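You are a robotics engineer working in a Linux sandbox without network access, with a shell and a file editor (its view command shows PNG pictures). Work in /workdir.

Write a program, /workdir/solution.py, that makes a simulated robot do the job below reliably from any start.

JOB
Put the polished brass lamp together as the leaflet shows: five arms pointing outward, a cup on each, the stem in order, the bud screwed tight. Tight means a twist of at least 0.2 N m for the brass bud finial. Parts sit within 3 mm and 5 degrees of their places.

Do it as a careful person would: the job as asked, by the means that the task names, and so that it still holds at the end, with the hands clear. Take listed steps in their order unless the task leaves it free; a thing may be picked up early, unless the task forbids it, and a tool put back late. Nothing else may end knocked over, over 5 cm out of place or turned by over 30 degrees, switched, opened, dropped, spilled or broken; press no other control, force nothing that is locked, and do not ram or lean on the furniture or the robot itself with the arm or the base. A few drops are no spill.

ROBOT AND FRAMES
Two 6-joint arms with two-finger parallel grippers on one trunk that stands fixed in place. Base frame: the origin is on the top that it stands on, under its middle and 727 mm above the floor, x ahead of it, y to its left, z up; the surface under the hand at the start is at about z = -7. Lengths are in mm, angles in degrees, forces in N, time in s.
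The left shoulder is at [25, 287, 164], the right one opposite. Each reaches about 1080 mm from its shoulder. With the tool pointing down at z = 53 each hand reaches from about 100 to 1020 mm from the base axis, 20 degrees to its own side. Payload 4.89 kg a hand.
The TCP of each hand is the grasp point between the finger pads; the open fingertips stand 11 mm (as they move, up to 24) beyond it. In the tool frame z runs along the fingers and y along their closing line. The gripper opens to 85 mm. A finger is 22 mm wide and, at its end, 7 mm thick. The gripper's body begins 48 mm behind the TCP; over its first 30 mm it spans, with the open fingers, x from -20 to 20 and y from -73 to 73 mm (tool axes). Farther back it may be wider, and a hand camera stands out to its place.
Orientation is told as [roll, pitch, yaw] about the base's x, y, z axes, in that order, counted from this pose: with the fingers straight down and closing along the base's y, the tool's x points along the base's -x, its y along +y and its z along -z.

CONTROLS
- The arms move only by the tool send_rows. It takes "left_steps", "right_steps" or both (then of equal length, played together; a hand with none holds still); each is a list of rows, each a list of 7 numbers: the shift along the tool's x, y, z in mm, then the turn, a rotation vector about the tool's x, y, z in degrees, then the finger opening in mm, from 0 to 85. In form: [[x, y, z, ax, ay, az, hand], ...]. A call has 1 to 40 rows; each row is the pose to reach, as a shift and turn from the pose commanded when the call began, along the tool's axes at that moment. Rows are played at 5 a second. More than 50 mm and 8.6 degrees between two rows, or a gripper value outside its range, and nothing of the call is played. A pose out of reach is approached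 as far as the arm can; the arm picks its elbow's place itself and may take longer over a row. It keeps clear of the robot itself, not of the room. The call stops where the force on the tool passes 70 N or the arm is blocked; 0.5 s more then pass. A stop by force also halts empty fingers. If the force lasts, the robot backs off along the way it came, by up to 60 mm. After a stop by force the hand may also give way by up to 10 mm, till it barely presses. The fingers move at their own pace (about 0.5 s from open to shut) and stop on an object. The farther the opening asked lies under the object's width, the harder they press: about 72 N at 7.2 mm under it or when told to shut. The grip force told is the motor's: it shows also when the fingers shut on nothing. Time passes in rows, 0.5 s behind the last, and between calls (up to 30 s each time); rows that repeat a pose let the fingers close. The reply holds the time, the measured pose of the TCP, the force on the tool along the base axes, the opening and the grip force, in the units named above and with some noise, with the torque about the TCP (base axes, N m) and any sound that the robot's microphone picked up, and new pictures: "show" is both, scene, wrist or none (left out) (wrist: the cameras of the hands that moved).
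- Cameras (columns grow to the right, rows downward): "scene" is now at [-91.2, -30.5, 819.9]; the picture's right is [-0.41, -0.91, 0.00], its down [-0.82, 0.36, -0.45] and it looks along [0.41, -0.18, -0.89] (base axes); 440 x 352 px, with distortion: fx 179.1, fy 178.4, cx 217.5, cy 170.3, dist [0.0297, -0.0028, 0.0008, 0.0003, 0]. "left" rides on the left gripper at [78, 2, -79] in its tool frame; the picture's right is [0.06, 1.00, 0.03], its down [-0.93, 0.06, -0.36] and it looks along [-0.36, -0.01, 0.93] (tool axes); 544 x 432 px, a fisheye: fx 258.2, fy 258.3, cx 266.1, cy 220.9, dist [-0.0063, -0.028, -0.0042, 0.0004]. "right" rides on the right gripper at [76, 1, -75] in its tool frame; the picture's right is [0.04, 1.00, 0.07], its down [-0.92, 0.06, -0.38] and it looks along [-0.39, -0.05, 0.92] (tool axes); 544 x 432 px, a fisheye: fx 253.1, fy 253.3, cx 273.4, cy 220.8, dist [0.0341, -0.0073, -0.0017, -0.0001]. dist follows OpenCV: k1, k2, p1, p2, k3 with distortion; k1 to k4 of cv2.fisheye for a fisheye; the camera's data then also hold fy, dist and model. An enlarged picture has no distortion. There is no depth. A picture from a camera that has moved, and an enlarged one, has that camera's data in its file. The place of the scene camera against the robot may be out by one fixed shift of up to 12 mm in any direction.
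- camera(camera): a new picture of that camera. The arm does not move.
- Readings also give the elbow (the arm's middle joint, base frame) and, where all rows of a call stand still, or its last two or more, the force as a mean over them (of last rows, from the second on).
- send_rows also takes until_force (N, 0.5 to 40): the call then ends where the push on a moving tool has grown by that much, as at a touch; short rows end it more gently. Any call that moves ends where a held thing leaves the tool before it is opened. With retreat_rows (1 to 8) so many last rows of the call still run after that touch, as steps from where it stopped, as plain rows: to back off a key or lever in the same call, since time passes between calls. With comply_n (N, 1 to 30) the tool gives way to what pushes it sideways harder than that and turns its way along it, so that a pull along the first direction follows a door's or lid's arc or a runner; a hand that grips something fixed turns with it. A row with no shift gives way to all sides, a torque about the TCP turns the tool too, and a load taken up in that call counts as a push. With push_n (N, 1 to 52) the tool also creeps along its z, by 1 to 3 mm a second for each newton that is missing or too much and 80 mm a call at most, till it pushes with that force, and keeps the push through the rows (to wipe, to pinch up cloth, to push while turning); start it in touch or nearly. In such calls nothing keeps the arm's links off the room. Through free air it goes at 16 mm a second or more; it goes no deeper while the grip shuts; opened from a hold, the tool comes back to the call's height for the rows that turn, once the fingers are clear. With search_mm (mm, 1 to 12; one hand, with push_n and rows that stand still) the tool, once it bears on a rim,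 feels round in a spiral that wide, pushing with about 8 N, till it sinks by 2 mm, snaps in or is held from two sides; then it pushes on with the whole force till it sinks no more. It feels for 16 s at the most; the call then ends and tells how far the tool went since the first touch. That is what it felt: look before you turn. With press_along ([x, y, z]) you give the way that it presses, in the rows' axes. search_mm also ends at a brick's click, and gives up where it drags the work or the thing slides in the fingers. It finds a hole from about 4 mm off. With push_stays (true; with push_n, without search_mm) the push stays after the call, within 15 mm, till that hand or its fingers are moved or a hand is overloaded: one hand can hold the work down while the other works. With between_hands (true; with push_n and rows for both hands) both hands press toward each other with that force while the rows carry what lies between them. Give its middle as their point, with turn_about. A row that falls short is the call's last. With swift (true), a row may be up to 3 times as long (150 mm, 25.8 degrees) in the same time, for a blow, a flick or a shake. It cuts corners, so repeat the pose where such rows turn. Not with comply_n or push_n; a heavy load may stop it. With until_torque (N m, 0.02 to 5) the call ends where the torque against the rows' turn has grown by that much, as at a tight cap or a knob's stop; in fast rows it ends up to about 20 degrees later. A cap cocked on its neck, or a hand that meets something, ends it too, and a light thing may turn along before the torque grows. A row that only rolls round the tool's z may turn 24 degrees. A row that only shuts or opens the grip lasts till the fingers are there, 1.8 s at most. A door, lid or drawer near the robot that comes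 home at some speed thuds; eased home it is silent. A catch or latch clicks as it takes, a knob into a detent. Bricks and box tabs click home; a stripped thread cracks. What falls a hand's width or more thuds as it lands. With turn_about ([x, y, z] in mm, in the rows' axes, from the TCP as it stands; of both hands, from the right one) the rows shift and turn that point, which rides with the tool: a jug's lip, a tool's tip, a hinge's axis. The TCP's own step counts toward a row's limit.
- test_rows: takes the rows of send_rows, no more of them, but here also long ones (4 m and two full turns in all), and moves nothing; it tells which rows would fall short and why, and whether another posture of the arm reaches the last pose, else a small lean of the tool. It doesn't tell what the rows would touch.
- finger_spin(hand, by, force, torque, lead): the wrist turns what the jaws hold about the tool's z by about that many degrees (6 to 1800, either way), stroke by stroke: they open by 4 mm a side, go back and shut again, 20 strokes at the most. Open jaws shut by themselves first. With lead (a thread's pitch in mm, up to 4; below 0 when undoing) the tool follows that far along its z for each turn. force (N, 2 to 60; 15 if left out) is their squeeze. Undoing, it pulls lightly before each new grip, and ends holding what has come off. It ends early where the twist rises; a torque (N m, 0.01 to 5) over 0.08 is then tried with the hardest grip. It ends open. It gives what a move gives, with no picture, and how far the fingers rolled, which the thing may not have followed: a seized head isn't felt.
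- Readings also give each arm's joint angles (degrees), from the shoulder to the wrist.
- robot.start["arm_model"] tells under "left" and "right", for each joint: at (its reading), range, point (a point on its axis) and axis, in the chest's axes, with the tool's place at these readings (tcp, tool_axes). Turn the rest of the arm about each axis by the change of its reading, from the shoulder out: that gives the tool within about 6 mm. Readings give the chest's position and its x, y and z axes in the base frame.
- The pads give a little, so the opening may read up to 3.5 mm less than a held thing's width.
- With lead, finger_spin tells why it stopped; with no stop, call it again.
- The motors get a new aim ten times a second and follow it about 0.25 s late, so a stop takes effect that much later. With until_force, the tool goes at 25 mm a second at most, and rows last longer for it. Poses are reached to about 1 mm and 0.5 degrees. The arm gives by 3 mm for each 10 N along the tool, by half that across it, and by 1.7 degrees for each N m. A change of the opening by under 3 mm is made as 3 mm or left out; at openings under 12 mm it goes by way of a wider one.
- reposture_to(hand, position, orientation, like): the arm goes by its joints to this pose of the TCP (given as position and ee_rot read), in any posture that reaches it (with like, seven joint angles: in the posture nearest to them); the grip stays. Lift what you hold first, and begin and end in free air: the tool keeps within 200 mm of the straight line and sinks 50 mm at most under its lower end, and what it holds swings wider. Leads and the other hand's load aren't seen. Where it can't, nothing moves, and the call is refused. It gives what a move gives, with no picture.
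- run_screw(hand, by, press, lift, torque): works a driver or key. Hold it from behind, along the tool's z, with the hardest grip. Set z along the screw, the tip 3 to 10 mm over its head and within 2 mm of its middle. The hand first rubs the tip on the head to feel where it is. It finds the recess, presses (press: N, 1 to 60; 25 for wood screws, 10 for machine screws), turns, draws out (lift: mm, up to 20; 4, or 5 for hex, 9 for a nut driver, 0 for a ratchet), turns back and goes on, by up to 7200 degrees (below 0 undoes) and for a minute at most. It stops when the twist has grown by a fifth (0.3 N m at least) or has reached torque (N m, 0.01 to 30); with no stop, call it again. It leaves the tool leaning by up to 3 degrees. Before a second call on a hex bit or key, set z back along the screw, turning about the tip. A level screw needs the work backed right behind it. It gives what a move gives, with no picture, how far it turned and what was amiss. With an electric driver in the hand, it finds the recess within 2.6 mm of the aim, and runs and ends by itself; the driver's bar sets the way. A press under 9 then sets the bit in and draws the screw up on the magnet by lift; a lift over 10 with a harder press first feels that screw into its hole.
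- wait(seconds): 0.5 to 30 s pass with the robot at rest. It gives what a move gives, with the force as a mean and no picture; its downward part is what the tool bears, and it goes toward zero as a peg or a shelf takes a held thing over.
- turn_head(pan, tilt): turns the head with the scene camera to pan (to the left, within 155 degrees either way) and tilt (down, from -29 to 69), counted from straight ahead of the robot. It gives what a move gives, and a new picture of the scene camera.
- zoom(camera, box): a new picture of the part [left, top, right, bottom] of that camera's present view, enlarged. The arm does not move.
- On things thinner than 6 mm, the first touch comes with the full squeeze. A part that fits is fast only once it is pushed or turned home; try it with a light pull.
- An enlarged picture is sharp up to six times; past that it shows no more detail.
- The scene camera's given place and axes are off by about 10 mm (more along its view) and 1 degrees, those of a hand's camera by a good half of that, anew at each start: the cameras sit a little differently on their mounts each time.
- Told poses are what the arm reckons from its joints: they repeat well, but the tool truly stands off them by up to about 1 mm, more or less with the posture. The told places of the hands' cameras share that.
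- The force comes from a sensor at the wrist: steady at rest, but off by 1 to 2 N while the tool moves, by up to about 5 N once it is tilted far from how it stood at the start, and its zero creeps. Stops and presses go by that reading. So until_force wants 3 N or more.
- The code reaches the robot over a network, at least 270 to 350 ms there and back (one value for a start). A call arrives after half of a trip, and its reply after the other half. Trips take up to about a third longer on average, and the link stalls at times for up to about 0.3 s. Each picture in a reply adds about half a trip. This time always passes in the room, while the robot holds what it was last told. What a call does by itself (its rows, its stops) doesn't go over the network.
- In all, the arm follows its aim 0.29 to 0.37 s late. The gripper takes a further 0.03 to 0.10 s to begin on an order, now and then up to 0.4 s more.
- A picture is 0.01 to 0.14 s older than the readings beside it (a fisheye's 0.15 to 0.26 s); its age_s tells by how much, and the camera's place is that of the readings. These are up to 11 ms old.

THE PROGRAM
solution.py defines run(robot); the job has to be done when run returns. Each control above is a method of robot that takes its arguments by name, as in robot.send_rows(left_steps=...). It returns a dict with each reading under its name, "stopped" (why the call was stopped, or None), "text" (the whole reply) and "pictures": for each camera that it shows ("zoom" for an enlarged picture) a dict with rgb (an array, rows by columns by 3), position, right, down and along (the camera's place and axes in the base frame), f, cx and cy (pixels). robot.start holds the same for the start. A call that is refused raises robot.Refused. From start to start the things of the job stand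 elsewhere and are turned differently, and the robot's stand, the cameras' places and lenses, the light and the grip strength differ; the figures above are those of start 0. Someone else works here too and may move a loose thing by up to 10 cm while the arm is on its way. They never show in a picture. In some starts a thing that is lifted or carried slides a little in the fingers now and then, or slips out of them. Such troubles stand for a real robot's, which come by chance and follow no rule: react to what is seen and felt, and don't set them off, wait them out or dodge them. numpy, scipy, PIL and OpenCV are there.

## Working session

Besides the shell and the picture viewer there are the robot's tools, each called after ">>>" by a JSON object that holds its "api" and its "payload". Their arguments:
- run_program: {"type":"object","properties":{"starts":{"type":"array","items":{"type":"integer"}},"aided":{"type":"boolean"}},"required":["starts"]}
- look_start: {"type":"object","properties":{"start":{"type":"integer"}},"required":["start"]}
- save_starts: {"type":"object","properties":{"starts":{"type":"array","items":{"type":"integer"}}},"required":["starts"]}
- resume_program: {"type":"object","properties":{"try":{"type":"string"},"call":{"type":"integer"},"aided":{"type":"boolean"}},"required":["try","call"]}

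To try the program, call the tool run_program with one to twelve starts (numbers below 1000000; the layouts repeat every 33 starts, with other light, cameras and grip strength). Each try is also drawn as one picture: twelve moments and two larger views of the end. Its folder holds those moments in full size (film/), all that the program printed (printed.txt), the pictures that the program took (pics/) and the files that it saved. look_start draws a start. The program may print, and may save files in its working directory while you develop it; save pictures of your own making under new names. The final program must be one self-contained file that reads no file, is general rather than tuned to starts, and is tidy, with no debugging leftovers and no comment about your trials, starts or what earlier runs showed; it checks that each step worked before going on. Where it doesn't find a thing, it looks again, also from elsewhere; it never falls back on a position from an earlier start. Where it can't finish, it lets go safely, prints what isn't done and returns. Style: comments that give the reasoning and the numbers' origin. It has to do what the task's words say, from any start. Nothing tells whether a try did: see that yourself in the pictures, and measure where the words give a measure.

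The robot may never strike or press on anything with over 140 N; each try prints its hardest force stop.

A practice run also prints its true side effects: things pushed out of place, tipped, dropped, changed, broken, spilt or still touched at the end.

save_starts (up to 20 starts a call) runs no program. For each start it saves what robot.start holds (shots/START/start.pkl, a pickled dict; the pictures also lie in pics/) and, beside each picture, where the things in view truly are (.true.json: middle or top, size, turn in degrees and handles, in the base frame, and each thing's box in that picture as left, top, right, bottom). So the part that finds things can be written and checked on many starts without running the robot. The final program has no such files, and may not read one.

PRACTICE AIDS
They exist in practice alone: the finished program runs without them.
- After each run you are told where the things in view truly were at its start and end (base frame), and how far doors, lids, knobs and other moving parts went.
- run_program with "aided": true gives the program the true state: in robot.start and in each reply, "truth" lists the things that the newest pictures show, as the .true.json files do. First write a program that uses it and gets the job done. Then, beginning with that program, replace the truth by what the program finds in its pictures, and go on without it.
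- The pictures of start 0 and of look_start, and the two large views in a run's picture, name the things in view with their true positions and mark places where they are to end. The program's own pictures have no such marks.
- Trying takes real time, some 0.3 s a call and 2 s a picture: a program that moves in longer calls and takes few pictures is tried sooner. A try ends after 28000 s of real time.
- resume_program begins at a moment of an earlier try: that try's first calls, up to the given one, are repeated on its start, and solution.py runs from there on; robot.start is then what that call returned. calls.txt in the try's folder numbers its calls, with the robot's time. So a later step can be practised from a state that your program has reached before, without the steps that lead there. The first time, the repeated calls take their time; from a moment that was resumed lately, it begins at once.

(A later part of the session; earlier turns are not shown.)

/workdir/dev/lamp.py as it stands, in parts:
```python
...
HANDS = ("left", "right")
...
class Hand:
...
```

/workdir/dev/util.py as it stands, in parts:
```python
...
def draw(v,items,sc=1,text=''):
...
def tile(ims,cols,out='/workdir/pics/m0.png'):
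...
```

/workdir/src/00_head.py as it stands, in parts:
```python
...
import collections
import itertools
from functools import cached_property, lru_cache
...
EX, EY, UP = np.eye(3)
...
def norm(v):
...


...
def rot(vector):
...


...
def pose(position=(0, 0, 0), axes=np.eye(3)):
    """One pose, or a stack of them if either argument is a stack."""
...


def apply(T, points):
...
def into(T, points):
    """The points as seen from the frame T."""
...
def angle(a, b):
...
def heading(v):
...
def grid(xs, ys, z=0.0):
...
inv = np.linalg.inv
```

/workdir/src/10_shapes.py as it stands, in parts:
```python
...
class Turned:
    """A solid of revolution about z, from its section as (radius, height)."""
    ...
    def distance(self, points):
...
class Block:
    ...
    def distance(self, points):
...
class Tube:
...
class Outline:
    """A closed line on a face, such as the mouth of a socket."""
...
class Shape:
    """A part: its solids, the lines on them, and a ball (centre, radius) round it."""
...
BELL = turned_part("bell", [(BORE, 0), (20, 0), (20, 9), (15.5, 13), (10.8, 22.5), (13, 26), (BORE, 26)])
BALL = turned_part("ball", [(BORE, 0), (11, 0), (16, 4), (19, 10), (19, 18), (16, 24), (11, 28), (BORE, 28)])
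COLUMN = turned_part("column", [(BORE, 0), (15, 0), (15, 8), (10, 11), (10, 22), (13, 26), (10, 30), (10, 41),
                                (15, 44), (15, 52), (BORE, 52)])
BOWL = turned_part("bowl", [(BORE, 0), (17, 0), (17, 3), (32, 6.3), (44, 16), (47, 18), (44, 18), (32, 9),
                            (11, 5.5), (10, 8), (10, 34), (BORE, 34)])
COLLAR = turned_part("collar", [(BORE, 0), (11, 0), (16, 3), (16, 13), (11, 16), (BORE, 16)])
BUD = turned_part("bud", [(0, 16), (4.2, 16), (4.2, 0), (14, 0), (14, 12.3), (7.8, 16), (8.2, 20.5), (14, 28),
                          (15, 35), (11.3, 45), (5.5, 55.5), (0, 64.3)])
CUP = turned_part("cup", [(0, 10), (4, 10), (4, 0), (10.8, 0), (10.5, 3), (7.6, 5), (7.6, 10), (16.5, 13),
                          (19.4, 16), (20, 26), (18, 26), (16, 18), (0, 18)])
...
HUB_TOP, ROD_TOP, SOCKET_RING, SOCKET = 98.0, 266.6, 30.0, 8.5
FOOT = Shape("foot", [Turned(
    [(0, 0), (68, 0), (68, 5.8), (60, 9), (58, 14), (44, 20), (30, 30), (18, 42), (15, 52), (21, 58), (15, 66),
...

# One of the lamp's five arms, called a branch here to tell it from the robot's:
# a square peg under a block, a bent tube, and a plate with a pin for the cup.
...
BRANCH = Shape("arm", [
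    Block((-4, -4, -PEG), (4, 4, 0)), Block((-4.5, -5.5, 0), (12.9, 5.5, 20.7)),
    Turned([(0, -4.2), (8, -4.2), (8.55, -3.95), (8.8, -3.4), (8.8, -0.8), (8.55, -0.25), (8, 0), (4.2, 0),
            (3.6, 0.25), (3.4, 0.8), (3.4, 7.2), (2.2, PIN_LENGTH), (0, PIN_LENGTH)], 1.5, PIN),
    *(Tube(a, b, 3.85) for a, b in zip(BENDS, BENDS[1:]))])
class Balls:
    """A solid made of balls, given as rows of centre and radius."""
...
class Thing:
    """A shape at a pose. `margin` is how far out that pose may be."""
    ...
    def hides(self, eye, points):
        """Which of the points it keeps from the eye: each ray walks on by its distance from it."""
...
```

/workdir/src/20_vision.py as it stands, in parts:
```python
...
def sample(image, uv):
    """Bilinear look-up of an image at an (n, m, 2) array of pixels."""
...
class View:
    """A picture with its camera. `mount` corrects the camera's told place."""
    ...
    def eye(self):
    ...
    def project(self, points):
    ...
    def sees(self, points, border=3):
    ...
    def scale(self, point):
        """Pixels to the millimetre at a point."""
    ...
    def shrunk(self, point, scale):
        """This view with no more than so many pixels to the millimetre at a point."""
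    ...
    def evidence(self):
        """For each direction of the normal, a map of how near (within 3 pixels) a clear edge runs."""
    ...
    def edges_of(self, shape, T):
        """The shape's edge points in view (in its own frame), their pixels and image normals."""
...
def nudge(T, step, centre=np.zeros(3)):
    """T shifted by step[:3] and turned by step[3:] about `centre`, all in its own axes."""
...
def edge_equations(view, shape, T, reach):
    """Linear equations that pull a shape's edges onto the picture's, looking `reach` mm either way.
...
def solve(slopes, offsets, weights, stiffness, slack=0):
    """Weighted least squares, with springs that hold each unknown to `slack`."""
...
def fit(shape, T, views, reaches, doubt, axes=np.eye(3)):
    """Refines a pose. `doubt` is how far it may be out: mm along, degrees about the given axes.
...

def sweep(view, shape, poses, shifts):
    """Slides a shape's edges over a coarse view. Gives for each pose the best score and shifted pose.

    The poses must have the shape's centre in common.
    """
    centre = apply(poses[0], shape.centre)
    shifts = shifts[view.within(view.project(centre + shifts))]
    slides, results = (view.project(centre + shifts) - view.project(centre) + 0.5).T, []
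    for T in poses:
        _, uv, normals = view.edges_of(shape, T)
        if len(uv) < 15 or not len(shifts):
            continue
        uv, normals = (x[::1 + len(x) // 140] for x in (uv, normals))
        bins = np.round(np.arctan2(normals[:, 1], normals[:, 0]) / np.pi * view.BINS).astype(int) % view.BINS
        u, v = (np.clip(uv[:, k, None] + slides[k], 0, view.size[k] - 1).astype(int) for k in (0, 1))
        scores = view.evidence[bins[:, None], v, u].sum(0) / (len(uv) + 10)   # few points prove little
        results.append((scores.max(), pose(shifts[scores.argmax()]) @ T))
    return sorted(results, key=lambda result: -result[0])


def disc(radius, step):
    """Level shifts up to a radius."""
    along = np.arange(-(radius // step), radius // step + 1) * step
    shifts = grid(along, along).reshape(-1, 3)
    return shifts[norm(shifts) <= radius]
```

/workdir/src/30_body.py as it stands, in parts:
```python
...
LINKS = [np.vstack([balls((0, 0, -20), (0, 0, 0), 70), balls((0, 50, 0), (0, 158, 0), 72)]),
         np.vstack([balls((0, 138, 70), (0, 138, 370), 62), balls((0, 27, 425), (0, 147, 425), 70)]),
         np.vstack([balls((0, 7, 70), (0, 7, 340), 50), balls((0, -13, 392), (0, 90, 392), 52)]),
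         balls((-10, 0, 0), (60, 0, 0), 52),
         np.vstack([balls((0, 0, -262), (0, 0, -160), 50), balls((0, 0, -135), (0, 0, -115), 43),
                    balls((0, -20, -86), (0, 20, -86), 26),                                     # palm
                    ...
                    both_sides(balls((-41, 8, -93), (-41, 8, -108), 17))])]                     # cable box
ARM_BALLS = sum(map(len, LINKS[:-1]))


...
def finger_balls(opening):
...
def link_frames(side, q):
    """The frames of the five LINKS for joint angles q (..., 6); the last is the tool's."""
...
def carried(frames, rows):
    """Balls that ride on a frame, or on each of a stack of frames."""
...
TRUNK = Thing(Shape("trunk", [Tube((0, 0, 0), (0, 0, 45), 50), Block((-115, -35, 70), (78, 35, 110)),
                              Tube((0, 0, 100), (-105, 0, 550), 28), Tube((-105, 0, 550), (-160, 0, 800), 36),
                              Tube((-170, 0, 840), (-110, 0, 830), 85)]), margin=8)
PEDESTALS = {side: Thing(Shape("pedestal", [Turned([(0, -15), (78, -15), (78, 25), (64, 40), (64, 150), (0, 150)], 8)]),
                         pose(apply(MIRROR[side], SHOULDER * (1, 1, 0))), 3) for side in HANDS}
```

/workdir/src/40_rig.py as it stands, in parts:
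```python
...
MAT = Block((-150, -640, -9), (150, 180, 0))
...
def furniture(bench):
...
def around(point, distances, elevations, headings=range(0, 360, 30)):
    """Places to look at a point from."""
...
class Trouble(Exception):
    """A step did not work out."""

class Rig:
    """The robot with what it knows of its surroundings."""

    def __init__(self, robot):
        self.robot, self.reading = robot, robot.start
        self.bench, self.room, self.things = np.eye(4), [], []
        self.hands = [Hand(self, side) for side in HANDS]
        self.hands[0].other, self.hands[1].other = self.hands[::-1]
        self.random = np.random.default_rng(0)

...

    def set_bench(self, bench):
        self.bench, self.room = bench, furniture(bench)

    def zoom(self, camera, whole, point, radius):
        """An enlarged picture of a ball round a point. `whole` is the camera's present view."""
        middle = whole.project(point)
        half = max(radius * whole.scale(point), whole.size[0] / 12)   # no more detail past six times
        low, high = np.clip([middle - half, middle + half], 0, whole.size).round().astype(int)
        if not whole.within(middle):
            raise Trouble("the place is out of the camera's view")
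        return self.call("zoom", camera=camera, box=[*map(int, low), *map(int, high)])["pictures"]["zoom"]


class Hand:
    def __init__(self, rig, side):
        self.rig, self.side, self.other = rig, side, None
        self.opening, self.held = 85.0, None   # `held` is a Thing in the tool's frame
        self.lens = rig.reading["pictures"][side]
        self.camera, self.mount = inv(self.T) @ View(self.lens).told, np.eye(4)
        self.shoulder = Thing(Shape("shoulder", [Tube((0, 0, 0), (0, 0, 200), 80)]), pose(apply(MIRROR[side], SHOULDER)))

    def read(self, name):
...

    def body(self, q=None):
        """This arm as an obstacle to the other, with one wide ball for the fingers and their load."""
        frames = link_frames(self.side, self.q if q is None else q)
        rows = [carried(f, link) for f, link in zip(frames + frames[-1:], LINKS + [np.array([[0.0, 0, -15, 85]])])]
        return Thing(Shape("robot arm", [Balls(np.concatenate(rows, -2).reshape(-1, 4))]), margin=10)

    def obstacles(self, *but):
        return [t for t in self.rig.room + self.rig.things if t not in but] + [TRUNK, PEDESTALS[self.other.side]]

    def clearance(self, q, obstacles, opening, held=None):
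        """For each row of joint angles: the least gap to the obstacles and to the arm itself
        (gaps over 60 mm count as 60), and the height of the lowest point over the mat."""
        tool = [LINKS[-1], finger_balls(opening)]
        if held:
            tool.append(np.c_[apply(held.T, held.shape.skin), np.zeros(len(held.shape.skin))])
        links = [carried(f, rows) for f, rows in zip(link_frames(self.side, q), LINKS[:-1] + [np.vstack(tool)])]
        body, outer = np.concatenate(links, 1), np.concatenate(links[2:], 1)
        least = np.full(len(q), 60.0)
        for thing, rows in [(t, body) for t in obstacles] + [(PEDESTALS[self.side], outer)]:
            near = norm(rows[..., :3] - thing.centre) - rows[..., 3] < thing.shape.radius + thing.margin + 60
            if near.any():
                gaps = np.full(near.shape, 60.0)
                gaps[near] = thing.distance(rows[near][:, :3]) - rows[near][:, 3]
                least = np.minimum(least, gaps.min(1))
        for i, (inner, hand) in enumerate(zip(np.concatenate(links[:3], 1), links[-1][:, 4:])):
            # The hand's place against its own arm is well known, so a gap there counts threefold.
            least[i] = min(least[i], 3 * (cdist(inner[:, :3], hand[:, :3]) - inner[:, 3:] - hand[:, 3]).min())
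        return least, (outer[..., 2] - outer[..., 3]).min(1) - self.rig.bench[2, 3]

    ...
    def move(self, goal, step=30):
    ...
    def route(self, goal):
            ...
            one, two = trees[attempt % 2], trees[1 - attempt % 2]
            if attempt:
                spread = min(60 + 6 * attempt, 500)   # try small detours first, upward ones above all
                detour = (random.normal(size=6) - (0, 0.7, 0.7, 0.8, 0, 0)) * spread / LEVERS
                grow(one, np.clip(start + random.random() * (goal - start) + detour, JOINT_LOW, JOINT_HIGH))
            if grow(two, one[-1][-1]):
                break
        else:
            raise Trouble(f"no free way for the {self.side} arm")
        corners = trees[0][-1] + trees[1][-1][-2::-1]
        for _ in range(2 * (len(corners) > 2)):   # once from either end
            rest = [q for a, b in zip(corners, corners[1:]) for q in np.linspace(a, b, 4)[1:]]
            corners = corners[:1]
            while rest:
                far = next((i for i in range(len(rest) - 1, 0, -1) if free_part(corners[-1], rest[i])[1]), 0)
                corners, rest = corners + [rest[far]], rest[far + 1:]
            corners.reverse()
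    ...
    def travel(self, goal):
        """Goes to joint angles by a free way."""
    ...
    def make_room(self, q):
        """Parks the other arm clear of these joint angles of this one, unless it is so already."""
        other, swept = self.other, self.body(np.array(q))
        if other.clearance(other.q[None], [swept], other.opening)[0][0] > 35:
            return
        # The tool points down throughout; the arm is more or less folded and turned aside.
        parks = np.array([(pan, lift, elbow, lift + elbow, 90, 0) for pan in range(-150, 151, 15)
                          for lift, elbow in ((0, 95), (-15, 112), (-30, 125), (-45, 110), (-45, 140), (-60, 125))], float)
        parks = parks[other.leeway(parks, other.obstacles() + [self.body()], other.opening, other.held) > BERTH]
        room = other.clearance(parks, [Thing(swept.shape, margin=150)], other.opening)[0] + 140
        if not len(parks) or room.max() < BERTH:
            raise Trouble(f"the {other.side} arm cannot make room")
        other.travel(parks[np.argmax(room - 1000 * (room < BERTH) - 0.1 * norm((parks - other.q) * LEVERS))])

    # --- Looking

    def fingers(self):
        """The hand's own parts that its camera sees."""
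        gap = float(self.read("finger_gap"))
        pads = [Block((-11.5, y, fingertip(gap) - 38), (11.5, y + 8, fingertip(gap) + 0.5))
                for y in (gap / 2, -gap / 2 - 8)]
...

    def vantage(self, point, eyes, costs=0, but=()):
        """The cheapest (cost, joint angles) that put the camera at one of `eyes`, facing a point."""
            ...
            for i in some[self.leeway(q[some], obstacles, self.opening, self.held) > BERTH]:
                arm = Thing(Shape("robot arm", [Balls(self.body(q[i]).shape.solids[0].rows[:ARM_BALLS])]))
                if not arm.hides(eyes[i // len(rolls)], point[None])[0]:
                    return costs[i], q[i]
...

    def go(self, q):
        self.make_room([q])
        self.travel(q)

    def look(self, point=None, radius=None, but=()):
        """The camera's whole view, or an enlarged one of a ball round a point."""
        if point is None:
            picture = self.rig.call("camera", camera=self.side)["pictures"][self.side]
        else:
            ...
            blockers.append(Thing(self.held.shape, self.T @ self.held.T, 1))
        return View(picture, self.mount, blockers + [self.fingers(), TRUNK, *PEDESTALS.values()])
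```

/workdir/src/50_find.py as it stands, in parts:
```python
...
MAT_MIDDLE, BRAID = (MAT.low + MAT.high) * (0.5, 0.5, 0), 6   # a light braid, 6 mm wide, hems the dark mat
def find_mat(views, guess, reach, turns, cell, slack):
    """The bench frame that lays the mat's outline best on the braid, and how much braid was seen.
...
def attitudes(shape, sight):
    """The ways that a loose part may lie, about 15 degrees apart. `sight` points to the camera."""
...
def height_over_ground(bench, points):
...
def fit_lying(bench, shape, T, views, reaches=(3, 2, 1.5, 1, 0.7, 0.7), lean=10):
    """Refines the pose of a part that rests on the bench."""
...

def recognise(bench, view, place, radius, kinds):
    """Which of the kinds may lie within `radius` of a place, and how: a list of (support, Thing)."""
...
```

```bash
cd /workdir && python3 - <<'E'
p='src/20_vision.py';s=open(p).read()
a=s.index('def sweep(');b=s.index('def disc(')
s=s[:a]+'''def sweep(view, shape, poses, shifts):
    """Slides a shape's edges over a coarse view. Gives each pose's best (score, shifted pose), the best first."""
    results = []
    for T in poses:
        local, uv, normals = (x[::1 + len(x) // 140] for x in view.edges_of(shape, T))
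        if len(uv) < 15:
            continue
        bins = np.round(np.arctan2(normals[:, 1], normals[:, 0]) / np.pi * view.BINS).astype(int) % view.BINS
        rates = view.project(apply(T, local)[:, None] + np.eye(3)) - uv[:, None]   # pixels to the millimetre
        u, v = (np.clip(uv[:, k, None] + 0.5 + rates[..., k] @ shifts.T, 0, view.size[k] - 1).astype(int)
                for k in (0, 1))
        scores = view.evidence[bins[:, None], v, u].sum(0) / (len(uv) + 10)   # few points prove little
        results.append((scores.max(), pose(shifts[scores.argmax()]) @ T))
    return sorted(results, key=lambda result: -result[0])


'''+s[b:]
open(p,'w').write(s)

p='src/40_rig.py';s=open(p).read()
s=s.replace('''    def zoom(self, camera, whole''','''    def face(self, point, eyes, costs=0, but=(), hands=None):
        """Brings the camera that gets there best to one of the eyes. Gives its hand, or None."""
        options = [(*hand.vantage(point, eyes, costs, but), hand) for hand in hands or self.hands]
        for _, q, hand in sorted(options, key=lambda option: option[0]):
            with contextlib.suppress(NoWay):
                if q is not None:
                    hand.go([q])
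                    return hand
        return None

    def zoom(self, camera, whole''')
s=s.replace('''class Rig:
''','''class NoWay(Trouble):
    """An arm cannot get there."""


class Rig:
''')
s=s.replace('raise Trouble(f"no free way','raise NoWay(f"no free way').replace('raise Trouble(f"the {other.side} arm cannot','raise NoWay(f"the {other.side} arm cannot')
a=s.index('    def body(self');b=s.index('    def obstacles(self')
s=s[:a]+'''    def links(self, q, opening, held):
        """The balls round each link for joint angles; the last link includes the fingers and their load."""
        tool = [LINKS[-1], finger_balls(opening)]
        if held:
            tool.append(np.c_[apply(held.T, held.shape.skin), np.zeros(len(held.shape.skin))])
        return [carried(f, rows) for f, rows in zip(link_frames(self.side, q), LINKS[:-1] + [np.vstack(tool)])]

    def body(self, q=None, count=len(LINKS)):
        """So many links of this arm as an obstacle, as it stands or at all the given joint angles."""
        links = self.links(self.q if q is None else q, max(self.opening, 50), self.held)[:count]
        return Thing(Shape("robot arm", [Balls(np.concatenate(links, -2).reshape(-1, 4))]), margin=8)

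'''+s[b:]
s=s.replace('''        tool = [LINKS[-1], finger_balls(opening)]
        if held:
            tool.append(np.c_[apply(held.T, held.shape.skin), np.zeros(len(held.shape.skin))])
        links = [carried(f, rows) for f, rows in zip(link_frames(self.side, q), LINKS[:-1] + [np.vstack(tool)])]
        body''','''        links = self.links(q, opening, held)
        body''')
s=s.replace('''                arm = Thing(Shape("robot arm", [Balls(self.body(q[i]).shape.solids[0].rows[:ARM_BALLS])]))
                if not arm.hides(''','''                if not self.body(q[i], 4).hides(''')
s=s.replace('''    def go(self, q):
        self.make_room([q])
        self.travel(q)

''','')
s=s.replace('''    # --- Looking
''','''    def go(self, q):
        """Clears the room for a row of joint angles, and goes to the last of them."""
        self.make_room(q)
        self.travel(q[-1])

    # --- Looking
''')
s=s.replace("blockers + [self.fingers(), TRUNK, *PEDESTALS.values()])","blockers + [self.fingers(), self.body(count=4), self.other.body(), TRUNK, *PEDESTALS.values()])")
s=s.replace("((0, 95), (-15, 112), (-30, 125), (-45, 110), (-45, 140), (-60, 125))","((0, 95), (-15, 112), (-30, 125), (-45, 110), (-45, 140), (-60, 125), (-20, 60), (0, 30), (20, 50))")
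s=s.replace("(0, 0, 200), 80)]","(0, 0, 200), 90)]")
open(p,'w').write(s)
p='src/30_body.py';s=open(p).read();s=s.replace("ARM_BALLS = sum(map(len, LINKS[:-1]))\n","");open(p,'w').write(s)
p='src/00_head.py';s=open(p).read();s=s.replace("import itertools","import contextlib\nimport itertools");open(p,'w').write(s)

p='src/50_find.py';s=open(p).read()
a=s.index('def recognise(')
s=s[:a]+'''def proof(support):
    """How strongly edge points speak for a fit. Those of a wrong shape find about half the full support."""
    return support.sum() - 0.5 * len(support)


def share(support):
    """The mean support, marked down where only a few points are in view."""
    return support.sum() / (len(support) + 5)


def recognise(rig, view, place, radius, kinds, but=()):
    """The part that lies within `radius` of a place, as a Thing, or None if none is plain to see."""
    fits = []
    for shape in kinds:
        coarse = view.shrunk(place, 24 / min(shape.radius, 35))   # so that 15 degrees make a few pixels
        shifts = disc(radius, 1.5 / coarse.scale(place))
        poses = pose(place, np.array(attitudes(shape, view.eye - place))) @ pose(-shape.centre)
        guesses = [(T, 10) for _, T in sweep(coarse, shape, poses, shifts)[:5]]
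        if shape is not BRANCH:
            guesses += [(T, 0) for _, T in sweep(coarse, shape, [pose(place - shape.centre)], shifts)]
        for T, lean in guesses:
            T, support = fit_lying(rig.bench, shape, T, [view], lean=lean)
            if all(t.distance(apply(T, shape.centre)) > 6 for t in rig.things if t not in but):
                fits.append((proof(support) + 3 * (not lean), lean, Thing(shape, T)))
    if not fits:
        return None
    _, lean, best = max(fits, key=lambda f: f[0])
    best.T, support = fit_lying(rig.bench, best.shape, best.T, [view], (2, 1, 0.7, 0.7), lean)
    rival = max([0] + [p for p, _, t in fits if t.shape is not best.shape and norm(t.centre - best.centre) < 20])
    note("recognise", view, place=place, best=(best.shape.name, best.T), share=share(support), proof=proof(support), rival=rival)
    return best if share(support) > 0.65 and proof(support) > max(1.3 * rival, 15) else None


def glints(rig, view, spot):
    """Yields the places in a whole view that look like brass and are not explained, the plainest first."""
    cell, along = 2, np.arange(-330, 330, 2)
    ground = apply(rig.bench, grid(along, along, -4) + into(rig.bench, spot) * (1, 1, 0))
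    rough = ground[1::3, 1::3]
    clear = (good_sight(view, rough.reshape(-1, 3), 1.15)).reshape(rough.shape[:2])
    flat = sample(view.channels, view.project(ground))
    gx, gy = (cv2.Sobel(flat, cv2.CV_32F, *d, scale=1 / 8) for d in ((1, 0), (0, 1)))
    known, tried = list(rig.things), np.zeros(ground.shape[:2], bool)
    for _ in range(12):
        for thing in set(rig.things) - set(known):
            clear &= ~thing.hides(view.eye, rough.reshape(-1, 3)).reshape(clear.shape)
        known = list(rig.things)
        mask = np.kron(ndimage.minimum_filter(clear, 3), np.ones((3, 3), np.float32))
        # Straight edges, such as the braid, have slopes in one direction only; a part has them in all.
        xx, xy, yy = (cv2.GaussianBlur((a * b).sum(-1) * mask, (0, 0), 12 / cell) for a, b in ((gx, gx), (gx, gy), (gy, gy)))
        busy = np.sqrt(np.maximum((xx + yy) / 2 - np.hypot((xx - yy) / 2, xy), 0))
        # Brass has far more green than blue, unlike the mat, the braid and the robot.
        yellow = ndimage.maximum_filter(cv2.blur(flat[..., 2] * mask, (3, 3)), 15)
        score = busy * np.clip(4 * yellow - 1.2, 0, 1) * ~tried
        peak = np.unravel_index(score.argmax(), score.shape)
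        if score[peak] < 0.02:
            return
        tried |= norm(ground - ground[peak]) < 24
        sight = view.eye - ground[peak]
        note("glint", None, score=score[peak], busy=busy[peak], yellow=yellow[peak])
        yield ground[peak] + sight / sight[2] * (14 - height_over_ground(rig.bench, ground[peak]))


def good_sight(view, points, stretch=1.0):
    """Which points are in view, near enough and from high enough to make out a part."""
    sight = view.eye - points
    good = (norm(sight) < 480 * stretch) & (angle(sight, UP) < 46 * stretch)
    good[good] = view.sees(points[good])
    return good


STEM = (BELL, BALL, COLUMN, BOWL, COLLAR)
KIT = collections.Counter([*STEM, BUD] + 5 * [BRANCH, CUP])


def survey(rig, near=None, looks=16):
    """Looks over the bench until all parts of the kit are known; first `near` a place, if given."""
    cells = grid(np.arange(-390, 391, 20), np.arange(-1000, 531, 20), 8)
    far = MAT.distance(cells) if near is None else norm((cells - into(rig.bench, near))[..., :2])
    chance, cells = np.exp(-far / 80), apply(rig.bench, cells)
    for thing in rig.room[1:] + rig.things + [TRUNK, *PEDESTALS.values()]:
        chance *= np.minimum(thing.distance(cells), thing.distance(cells + 40 * UP)) > 5
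    for _ in range(looks):
        missing = KIT - collections.Counter(t.shape for t in rig.things)
        if not missing:
            return
        spot = cells.reshape(-1, 3)[np.argmax(ndimage.gaussian_filter(chance, 4) * chance ** 0.3)]
        eyes = around(spot, [300, 380], [58, 72])
        hand = rig.face(spot, eyes, rig.random.uniform(0, 60, len(eyes)))
        chance[norm(cells - spot) < (30 if hand else 100)] *= 0.1
        if not hand:
            continue
        whole = hand.look()
        note("whole", whole, spot=spot)
        seen = ndimage.binary_erosion(good_sight(whole, cells.reshape(-1, 3)).reshape(chance.shape))
        chance[seen] *= 0.01
        for place in glints(rig, whole, spot):
            part = recognise(rig, hand.look(place, 65), place, 26, [k for k in KIT if k is not BRANCH or k in missing])
            if part:
                rig.things.append(part)
            else:   # worth a look from elsewhere
                chance[seen & (norm(cells - place) < 40)] *= 70


def fit_foot(view, guesses, radius, doubt):
    """Finds the foot within `radius` of any of the guessed poses; gives its pose and support."""
    coarse = view.shrunk(guesses[0][:3, 3], 0.6)
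    best = sweep(coarse, FOOT, guesses, disc(radius, 2.5))
    return fit(FOOT, best[0][1] if best else guesses[0], [view], (5, 4, 3, 2, 1.5, 1, 1), doubt)


def turned_to_sockets(T, views):
    """The foot's pose turned about the rod so that its sockets lie on the seen ones."""
    def support(turned):
        return sum(edge_equations(view, SOCKETS, turned, 1.0)[3].sum() for view in views)

    return max((T @ pose(axes=rot(turn * UP)) for turn in range(-36, 36, 2)), key=support)


def spot_foot(rig):
    """Looks for the foot from above its rod, wherever on the mat it stands. Gives its pose, the hand and its view."""
    anywhere = Thing(Shape("lamp", [Block(MAT.low - 30, MAT.high + (30, 30, ROD_TOP))]), rig.bench, 10)
    guesses = pose(apply(rig.bench, grid(np.arange(-160, 161, 40), np.arange(-640, 181, 40)).reshape(-1, 3)))
    rig.things.append(anywhere)
    try:
        for offset in (0, 0, -200, 200):
            spot = apply(rig.bench, MAT_MIDDLE + offset * EY)
            eyes = around(spot, [450, 500], [66, 74])
            hand = rig.face(spot, eyes, rig.random.uniform(0, 60, len(eyes)), [anywhere])
            if hand:
                whole = hand.look(but=[anywhere])
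                T, support = fit_foot(whole, guesses, 30, (10, 10, 5, 0, 0, 0))
                note("spot", whole, T=T, share=share(support))
                if share(support) > 0.5:
                    return T, hand, whole
    finally:
        rig.things.remove(anywhere)
    raise Trouble("the foot was not found")


def calibrate(hand, foot):
    """Measures the foot's place and the camera's true place on the hand together, from four sides."""
    hub, views, seen = apply(foot.T, 80 * UP), [], []
    home = heading(hand.shoulder.T[:3, 3] - hub)
    for elevation, turn in ((45, -70), (65, 0), (32, 30), (55, 100), (50, -30), (60, 60), (70, 180)):
        eyes = around(hub, [260], [elevation], home + turn + np.array([-20, 0, 20]))
        if len(views) < 4 and hand.rig.face(hub, eyes, 0, [foot], [hand]):
            view = hand.look(hub, 80, [foot])
            T, support = fit_foot(view, [foot.T], 35, (10, 10, 10, 0, 0, 0))
            note("foot", view, T=T, share=share(support))
            if share(support) > 0.5:
                views.append(view)
                seen.append(T[:3, 3] - (view.eye - view.told[:3, 3]))
    if len(views) < 3:
        raise Trouble("the foot could not be seen from enough sides")
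    # First the shifts alone: the foot stands where it was seen, plus the camera's shift.
    shifts = np.linalg.lstsq(np.vstack([np.c_[np.eye(3), -v.told[:3, :3]] for v in views]), np.ravel(seen))[0]
    T, mount = pose(shifts[:3], foot.T[:3, :3]), pose(shifts[3:])
    for reach in (4, 3, 2, 1.5, 1.2, 1, 0.7, 0.7):
        for view in views:
            view.T = view.told @ mount
        if reach == 1:
            T = turned_to_sockets(T, views)
        own, lens, offsets, support = map(np.concatenate, zip(*(edge_equations(v, FOOT, T, reach) for v in views)))
        step = solve(np.c_[own, lens], offsets, support / reach ** 2,
                     1 / np.array([20, 20, 20, 1e-3, 1e-3, 5, 10, 10, 10, 1, 1, 1]) ** 2)
        T, mount = nudge(T, step[:6], FOOT.centre), nudge(mount, step[6:])
    note("calibrated", None, side=hand.side, T=T, mount=mount, share=share(support))
    if share(support) < 0.6:
        raise Trouble("the views of the foot disagree")
    hand.mount, foot.T, foot.margin = mount, T, 0


def find_branches(rig):
    """Finds the branches that stand in the rack's five holes, whichever way they point."""
    middle = apply(rig.bench, (0, 0, 40))
    holes = [rig.bench @ pose((x, -40, 35.5)) for x in range(-112, 113, 56)]
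    for _ in range(3):
        eyes = around(middle, [300], [55, 65])
        hand = holes and rig.face(middle, eyes, rig.random.uniform(0, 100, len(eyes)))
        for hole in list(holes) if hand else []:
            view = hand.look(hole[:3, 3], 95)
            poses = [hole @ pose(axes=rot(turn * UP) @ rot(3 * EY)) for turn in range(0, 360, 90)]
            for _, T in sweep(view.shrunk(middle, 1.0), BRANCH, poses, disc(10, 1))[:1]:
                T, support = fit(BRANCH, T, [view], (3, 2, 1.5, 1, 0.7, 0.7), (3, 3, 0.3, 2, 2, 3))
                note("branch", view, T=T, off=into(hole, T[:3, 3]), share=share(support))
                if share(support) > 0.45:
                    rig.things.append(Thing(BRANCH, T))
                    holes = [h for h in holes if h is not hole]


def get_bearings(rig):
    """Finds the bench and the foot, and calibrates both hand cameras. Gives the foot."""
    views = [View(picture) for picture in rig.reading["pictures"].values()]
    bench, braid = find_mat(views, pose((350, 350, 4)), 560, np.arange(-48, 40, 2), 5, 15)
    rig.set_bench(bench, 25)
    for hand in rig.hands:   # up over the rod, wherever that is
        if hand.T[2, 3] < ROD_TOP + 70:
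            hand.move(pose((ROD_TOP + 75 - hand.T[2, 3]) * UP) @ hand.T)
    T, hand, whole = spot_foot(rig)
    foot = Thing(FOOT, T, 20)
    rig.things.append(foot)
    calibrate(hand, foot)
    whole.T, bench[2, 3] = whole.told @ hand.mount, foot.T[2, 3]
    bench, braid = find_mat([whole], bench, 45, np.arange(-3, 3.1, 0.25), 1.5, 0)
    note("bench", None, T=bench, braid=braid)
    rig.set_bench(bench)
    calibrate(hand.other, foot)
    return foot
'''
open(p,'w').write(s)
p='src/10_shapes.py';s=open(p).read()
a=s.index('FOOT = Shape(');b=s.index("# One of the lamp's five arms")
s=s[:a]+'''MOUTHS = [Outline(apply(pose(axes=rot(72 * k * UP)) @ pose((SOCKET_RING, 0, HUB_TOP)),
                        SOCKET / 2 * np.array([(1, 1, 0), (-1, 1, 0), (-1, -1, 0), (1, -1, 0)])), 1.5)
          for k in range(5)]
FOOT = Shape("foot", [Turned(
    [(0, 0), (68, 0), (68, 5.8), (60, 9), (58, 14), (44, 20), (30, 30), (18, 42), (15, 52), (21, 58), (15, 66),
     (22, 76), (43, 76), (43, HUB_TOP), (3.9, HUB_TOP), (3.9, ROD_TOP - 0.9), (3, ROD_TOP), (0, ROD_TOP)], 3.0)], MOUTHS)
SOCKETS = Shape("sockets", [Tube(HUB_TOP * UP, ROD_TOP * UP, 3.9)], MOUTHS)   # all that shows how the foot is turned

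'''+s[b:]
open(p,'w').write(s)
p='src/40_rig.py';s=open(p).read()
s=s.replace('''    def set_bench(self, bench):
        self.bench, self.room = bench, furniture(bench)
''','''    def set_bench(self, bench, doubt=0):
        self.bench, self.room = bench, furniture(bench)
        for thing in self.room[1:]:
            thing.margin += doubt
''')
open(p,'w').write(s)
E
cat > dev/aid.py <<'E'

# ---- development only
import pickle,time,traceback
np.set_printoptions(precision=2,suppress=True,linewidth=170)
LOG=[];RIG=[None]
KIND={'branch lamp foot':FOOT,'brass lamp arm':BRANCH,'small oil cup':CUP,'brass bell piece':BELL,'brass ball piece':BALL,'brass column':COLUMN,'large oil bowl':BOWL,'brass collar':COLLAR,'brass bud finial':BUD}
def from_truth(rig,truth):
    if isinstance(truth,dict): truth=truth['things']
    C=np.array([a['centre'] for a in truth if 'arm' in a['name']]);d=C[-1]-C[0]
    z0=[t for t in truth if 'foot' in t['name']][0]['foot_top_z'][0]
    rig.set_bench(pose([*C.mean(0)[:2],z0],rot(heading(d)*UP)))
    for t in truth:
        s=KIND.get(t['name'])
        if s is None: continue
        R=rot((t['yaw']-18*(s is FOOT))*UP)
        if s is BRANCH: R=rig.bench[:3,:3]@rot(90*UP)@rot(t['tilt']*EY)
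        rig.things.append(Thing(s,pose(t['centre'],R)@pose(-s.centre),0 if t['tilt']<6 else 15))
def brief(v):
    if isinstance(v,tuple): return ' '.join(map(brief,v))
    if isinstance(v,np.ndarray) and v.shape==(4,4): return '[%.1f %.1f %.1f t%.1f h%.1f]'%(*v[:3,3],angle(v[:3,2],UP),heading(v[:,0]))
    if isinstance(v,np.ndarray): return '['+' '.join('%.2f'%x for x in v.ravel())+']'
    if isinstance(v,(float,np.floating)): return '%.3g'%v
    return str(v)
def note(tag,view=None,**k):
    rig=RIG[0];e=dict(tag=tag,**k)
    if view is not None:
        e.update(pic={**view.picture,'rgb':cv2.imencode('.png',view.rgb)[1]},mount=inv(view.told)@view.T,bench=rig.bench,
          things=[(t.shape.name,t.T) for t in rig.things],reading={a:b for a,b in rig.reading.items() if a not in('pictures','text','arm_model')},truth=TRUTH[0],
          held={h.side:h.held and (h.held.shape.name,h.held.T) for h in rig.hands})
    LOG.append(e);print(len(LOG)-1,'%.0fs'%rig.reading['time'],tag,' '.join(f'{a}={brief(b)}' for a,b in k.items()))
TRUTH=[None];_call=Rig.call;_init=Rig.__init__
def call(self,control,**a):
    r=_call(self,control,**a)
    if r.get('pictures'): TRUTH[0]=r.get('truth')
    if r.get('stopped'): print('   STOP',control,r['stopped'])
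    for l in r.get('text','').split('\n'):
        if 'sound' in l or 'heard' in l: print('   ',l)
    return r
def init(self,robot): RIG[0]=self;_init(self,robot)
Rig.call=call;Rig.__init__=init
def save(): pickle.dump(LOG,open('log.pkl','wb'))
def say(h,tag=''):
    r=h.rig.reading
    print(tag,'t',r['time'],h.T[:3,3],h.read('ee_rot'),'F',h.read('ft_force'),'M',h.read('wrist_torque'),'gap',h.read('finger_gap'),h.read('finger_force'),'|',r['stopped'],[l for l in r['text'].split('\n') if not l.startswith(('left_','right_','chest','head','time','stopped'))])
E
cat > dev/e7.py <<'E'
def run(robot):
    rig=Rig(robot);t0=time.time()
    try:
        foot=get_bearings(rig);find_branches(rig);survey(rig)
    except Exception: traceback.print_exc()
    for t in rig.things: note('final',None,name=t.shape.name,T=t.T,c=t.centre)
    print('real',t0,time.time()-t0,'cpu',time.process_time())
    save()
E
sh build.sh dev/aid.py dev/e7.py; python3 -c "import solution"
```

```text
(no output)
```

>>> {"api": "run_program", "payload": {"starts": [16,6], "aided": true}}

```text
start 16: the program ran to its end; ended at 66 s after 35 calls; force stops 0; side effects: none; picture: runs/012_start16/film.png
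truly, at the start (base frame, mm): branch lamp foot middle [312.0, -58.0, 137.0], turned -66.0 degrees; brass lamp arm middle [171.0, 86.0, 41.0], turned 102.0 degrees; brass lamp arm middle [226.0, 98.0, 41.0], turned 102.0 degrees; brass lamp arm middle [280.0, 110.0, 41.0], turned 102.0 degrees; brass lamp arm middle [335.0, 122.0, 41.0], turned 102.0 degrees; brass lamp arm middle [390.0, 134.0, 41.0], turned 102.0 degrees; small oil cup middle [77.0, 217.0, 10.0], turned 172.0 degrees; small oil cup middle [204.0, 211.0, 17.0], turned 118.0 degrees; small oil cup middle [374.0, 303.0, 17.0], turned -131.0 degrees; small oil cup middle [287.0, 276.0, 17.0], turned -149.0 degrees; small oil cup middle [460.0, -230.0, 17.0], turned -9.0 degrees; brass bell piece middle [251.0, -380.0, 17.0], turned -152.0 degrees; brass ball piece middle [322.0, 204.0, 18.0], turned 34.0 degrees; brass column middle [329.0, -436.0, 30.0], turned 117.0 degrees; large oil bowl middle [364.0, -502.0, 21.0], turned -167.0 degrees; brass collar middle [343.0, -235.0, 12.0], turned 135.0 degrees
truly, at the end (base frame, mm): branch lamp foot middle [312.0, -58.0, 137.0], turned -66.0 degrees; brass lamp arm middle [171.0, 86.0, 41.0], turned 102.0 degrees; brass lamp arm middle [226.0, 98.0, 41.0], turned 102.0 degrees; brass lamp arm middle [280.0, 110.0, 41.0], turned 102.0 degrees; brass lamp arm middle [335.0, 122.0, 41.0], turned 102.0 degrees; brass lamp arm middle [390.0, 134.0, 41.0], turned 102.0 degrees; small oil cup middle [77.0, 217.0, 10.0], turned 172.0 degrees; small oil cup middle [204.0, 211.0, 17.0], turned 118.0 degrees; small oil cup middle [374.0, 303.0, 17.0], turned -131.0 degrees; small oil cup middle [287.0, 276.0, 17.0], turned -149.0 degrees; small oil cup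 middle [460.0, -230.0, 17.0], turned -9.0 degrees; brass bell piece middle [251.0, -380.0, 17.0], turned -152.0 degrees; brass ball piece middle [322.0, 204.0, 18.0], turned 34.0 degrees; brass column middle [329.0, -436.0, 30.0], turned 117.0 degrees; large oil bowl middle [364.0, -502.0, 21.0], turned -167.0 degrees; brass collar middle [343.0, -235.0, 12.0], turned 135.0 degrees
0 -59.1 8.7 t0.0 h0.0] share=0.401
1 7s spot T=[304.3 -59.1 8.9 t0.0 h0.0] share=0.395
2 11s spot T=[303.8 -62.7 9.9 t0.0 h0.0] share=0.512
3 18s foot T=[308.7 -63.3 6.8 t0.0 h0.0] share=0.554
4 26s foot T=[306.7 -62.2 2.4 t0.0 h0.0] share=0.694
5 31s foot T=[316.7 -61.0 0.0 t0.0 h0.0] share=0.549
6 35s foot T=[317.1 -53.5 5.9 t0.0 h0.0] share=0.563
7 35s calibrated side=right T=[311.7 -57.7 3.5 t0.0 h-12.4] mount=[6.9 -0.4 1.9 t0.5 h0.5] share=0.771
8 35s bench T=[279.5 109.6 3.5 t0.0 h12.2] braid=0.567
9 39s foot T=[316.3 -57.3 7.5 t0.0 h-12.4] share=0.821
10 47s foot T=[314.9 -55.9 7.9 t0.0 h-12.4] share=0.847
11 53s foot T=[310.1 -57.5 9.0 t0.0 h-12.4] share=0.727
12 57s foot T=[311.6 -56.5 9.1 t0.0 h-12.4] share=0.795
13 57s calibrated side=left T=[311.0 -58.3 3.7 t0.0 h-12.3] mount=[-0.9 -4.2 3.5 t0.1 h-0.0] share=0.665
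14 60s branch T=[178.7 46.5 39.7 t4.1 h102.6] off=[0.10 -0.28 0.76] share=0.636
15 60s branch T=[233.6 58.8 39.2 t3.4 h102.7] off=[0.36 0.09 0.21] share=0.515
16 60s branch T=[288.1 70.9 39.1 t3.3 h102.6] off=[0.19 0.39 0.13] share=0.49
17 60s branch T=[342.9 83.1 39.4 t3.6 h102.6] off=[0.38 0.70 0.37] share=0.611
18 60s branch T=[398.0 95.5 39.4 t3.7 h102.8] off=[0.80 1.15 0.39] share=0.599
19 66s whole spot=[386.88 -337.83 11.49]
20 66s glint score=0.141 busy=0.141 yellow=0.73
Traceback (most recent call last):
  File "solution.py", line 1273, in run
    foot=get_bearings(rig);find_branches(rig);survey(rig)
                                              ~~~~~~^^^^^
  File "solution.py", line 1114, in survey
    part = recognise(rig, hand.look(place, 65), place, 26, [k for k in KIT if k is not BRANCH or k in missing])
                          ~~~~~~~~~^^^^^^^^^^^
  File "solution.py", line 943, in look
    picture = self.rig.zoom(self.side, whole, point, radius)
  File "solution.py", line 705, in zoom
    raise Trouble("the place is out of the camera's view")
<run_path>.Trouble: the place is out of the camera's view
21 66s final name=foot T=[311.0 -58.3 3.7 t0.0 h-12.3] c=[311.03 -58.32 137.02]
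22 66s final name=arm T=[178.7 46.5 39.7 t4.1 h102.6] c=[169.99 85.12 41.96]
23 66s final name=arm T=[233.6 58.8 39.2 t3.4 h102.7] c=[224.83 97.37 41.96]
24 66s final name=arm T=[288.1 70.9 39.1 t3.3 h102.6] c=[279.31 109.50 41.96]
25 66s final name=arm T=[342.9 83.1 39.4 t3.6 h102.6] c=[334.15 121.74 41.97]
26 66s final name=arm T=[398.0 95.5 39.4 t3.7 h102.8] c=[389.03 134.12 41.94]
real 1799049325.1178603 54.560569286346436 cpu 8.459687096

start 6: the program ran to its end; ended at 0 s after 0 calls; force stops 0; side effects: none; picture: runs/012_start6/film.png
truly, at the start (base frame, mm): branch lamp foot middle [263.0, 510.0, 135.0], turned 79.0 degrees; brass lamp arm middle [311.0, 766.0, 39.0], turned 76.0 degrees; brass lamp arm middle [365.0, 752.0, 39.0], turned 76.0 degrees; brass lamp arm middle [419.0, 738.0, 39.0], turned 76.0 degrees; brass lamp arm middle [473.0, 725.0, 39.0], turned 76.0 degrees; brass lamp arm middle [528.0, 711.0, 39.0], turned 76.0 degrees; small oil cup middle [170.0, 883.0, 6.0], turned 113.0 degrees; small oil cup middle [412.0, 879.0, 15.0], turned -2.0 degrees; small oil cup middle [173.0, 275.0, 15.0], turned -76.0 degrees; small oil cup middle [500.0, 921.0, 8.0], turned 144.0 degrees; small oil cup middle [568.0, 839.0, 15.0], turned -72.0 degrees; brass bell piece middle [271.0, 675.0, 15.0], turned -129.0 degrees; brass ball piece middle [549.0, 555.0, 7.0], turned 60.0 degrees; brass column middle [244.0, 138.0, 28.0], turned -130.0 degrees; large oil bowl middle [357.0, 173.0, 19.0], turned -1.0 degrees; brass collar middle [262.0, 168.0, 10.0], turned 150.0 degrees
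truly, at the end (base frame, mm): branch lamp foot middle [263.0, 510.0, 135.0], turned 79.0 degrees; brass lamp arm middle [311.0, 766.0, 39.0], turned 76.0 degrees; brass lamp arm middle [365.0, 752.0, 39.0], turned 76.0 degrees; brass lamp arm middle [419.0, 738.0, 39.0], turned 76.0 degrees; brass lamp arm middle [473.0, 725.0, 39.0], turned 76.0 degrees; brass lamp arm middle [528.0, 711.0, 39.0], turned 76.0 degrees; small oil cup middle [170.0, 883.0, 6.0], turned 113.0 degrees; small oil cup middle [412.0, 879.0, 15.0], turned -2.0 degrees; small oil cup middle [173.0, 275.0, 15.0], turned -76.0 degrees; small oil cup middle [500.0, 921.0, 8.0], turned 144.0 degrees; small oil cup middle [568.0, 839.0, 15.0], turned -72.0 degrees; brass bell piece middle [271.0, 675.0, 15.0], turned -129.0 degrees; brass ball piece middle [549.0, 555.0, 7.0], turned 60.0 degrees; brass column middle [244.0, 138.0, 28.0], turned -130.0 degrees; large oil bowl middle [357.0, 173.0, 19.0], turned -1.0 degrees; brass collar middle [262.0, 168.0, 10.0], turned 150.0 degrees
Traceback (most recent call last):
  File "solution.py", line 1273, in run
    foot=get_bearings(rig);find_branches(rig);survey(rig)
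  File "solution.py", line 1216, in get_bearings
    T, hand, whole = spot_foot(rig)
                     ~~~~~~~~~^^^^^
  File "solution.py", line 1154, in spot_foot
    raise Trouble("the foot was not found")
<run_path>.Trouble: the foot was not found
real 1799049324.877346 2.438918352127075 cpu 2.711953503
```

```bash
cd /workdir && cat > dev/logs.py <<'E'
from util import *
import lamp
SH={s.name:s for s in (FOOT,BRANCH,CUP,BELL,BALL,COLUMN,BOWL,COLLAR,BUD)}
KIND={'branch lamp foot':FOOT,'brass lamp arm':BRANCH,'small oil cup':CUP,'brass bell piece':BELL,'brass ball piece':BALL,'brass column':COLUMN,'large oil bowl':BOWL,'brass collar':COLLAR,'brass bud finial':BUD}
NOTES=[]
lamp.note=lambda tag,view=None,**k:NOTES.append(dict(tag=tag,**k))
def load(run): return pickle.load(open(glob.glob(f'/workdir/runs/{run}/log.pkl')[0],'rb'))
class FakeRig:
    def __init__(s,e):
        s.reading=e['reading'];s.bench=e['bench'];s.room=furniture(s.bench);s.things=[Thing(SH[n],T) for n,T in e['things'] if n in SH];s.hands=[]
        for side in HANDS:
            h=Hand.__new__(Hand);h.rig,h.side=s,side;hd=e['held'][side];h.held=hd and Thing(SH[hd[0]],hd[1]);h.opening=float(h.read('finger_gap'));s.hands.append(h)
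        s.hands[0].other,s.hands[1].other=s.hands[::-1]
def scene(e,but=lambda t:False):
    rig=FakeRig(e);pic={**e['pic'],'rgb':cv2.imdecode(e['pic']['rgb'],1)}
    h=min(rig.hands,key=lambda h:norm(h.T[:3,3]-pic['position']))
    B=[t for t in rig.things+rig.room[1:3] if not but(t)]+[h.fingers(),h.body(count=4),h.other.body(),TRUNK,*PEDESTALS.values()]
    return rig,h,View(pic,e['mount'],B)
def truths(e):
    t=e['truth'] or []
    return [x for x in (t['things'] if isinstance(t,dict) else t) if x['name'] in KIND]
E
cat > dev/t14.py <<'E'
from logs import *
L=load(sys.argv[1]);ims=[]
for i in map(int,sys.argv[2:]):
    e=L[i];sh={'spot':FOOT,'foot':FOOT,'branch':BRANCH}.get(e['tag']);items=[]
    if sh: items=[(sh,e['T'])]
    if 'best' in e: items=[(SH[e['best'][0]],e['best'][1])]
    rig,h,v=scene(e,lambda t:any(t.shape is s and norm(t.T[:3,3]-T[:3,3])<25 for s,T in items))
    ims.append(draw(v,items,text=f"{i} {e['tag']} {items[0][0].name if items else ''} {e.get('share',0):.2f}"))
tile(ims,min(len(ims),3 if len(ims)<10 else 4))
E
python3 dev/t14.py 012_start16 0 3 5 9 16 19
```

```text
(no output)
```

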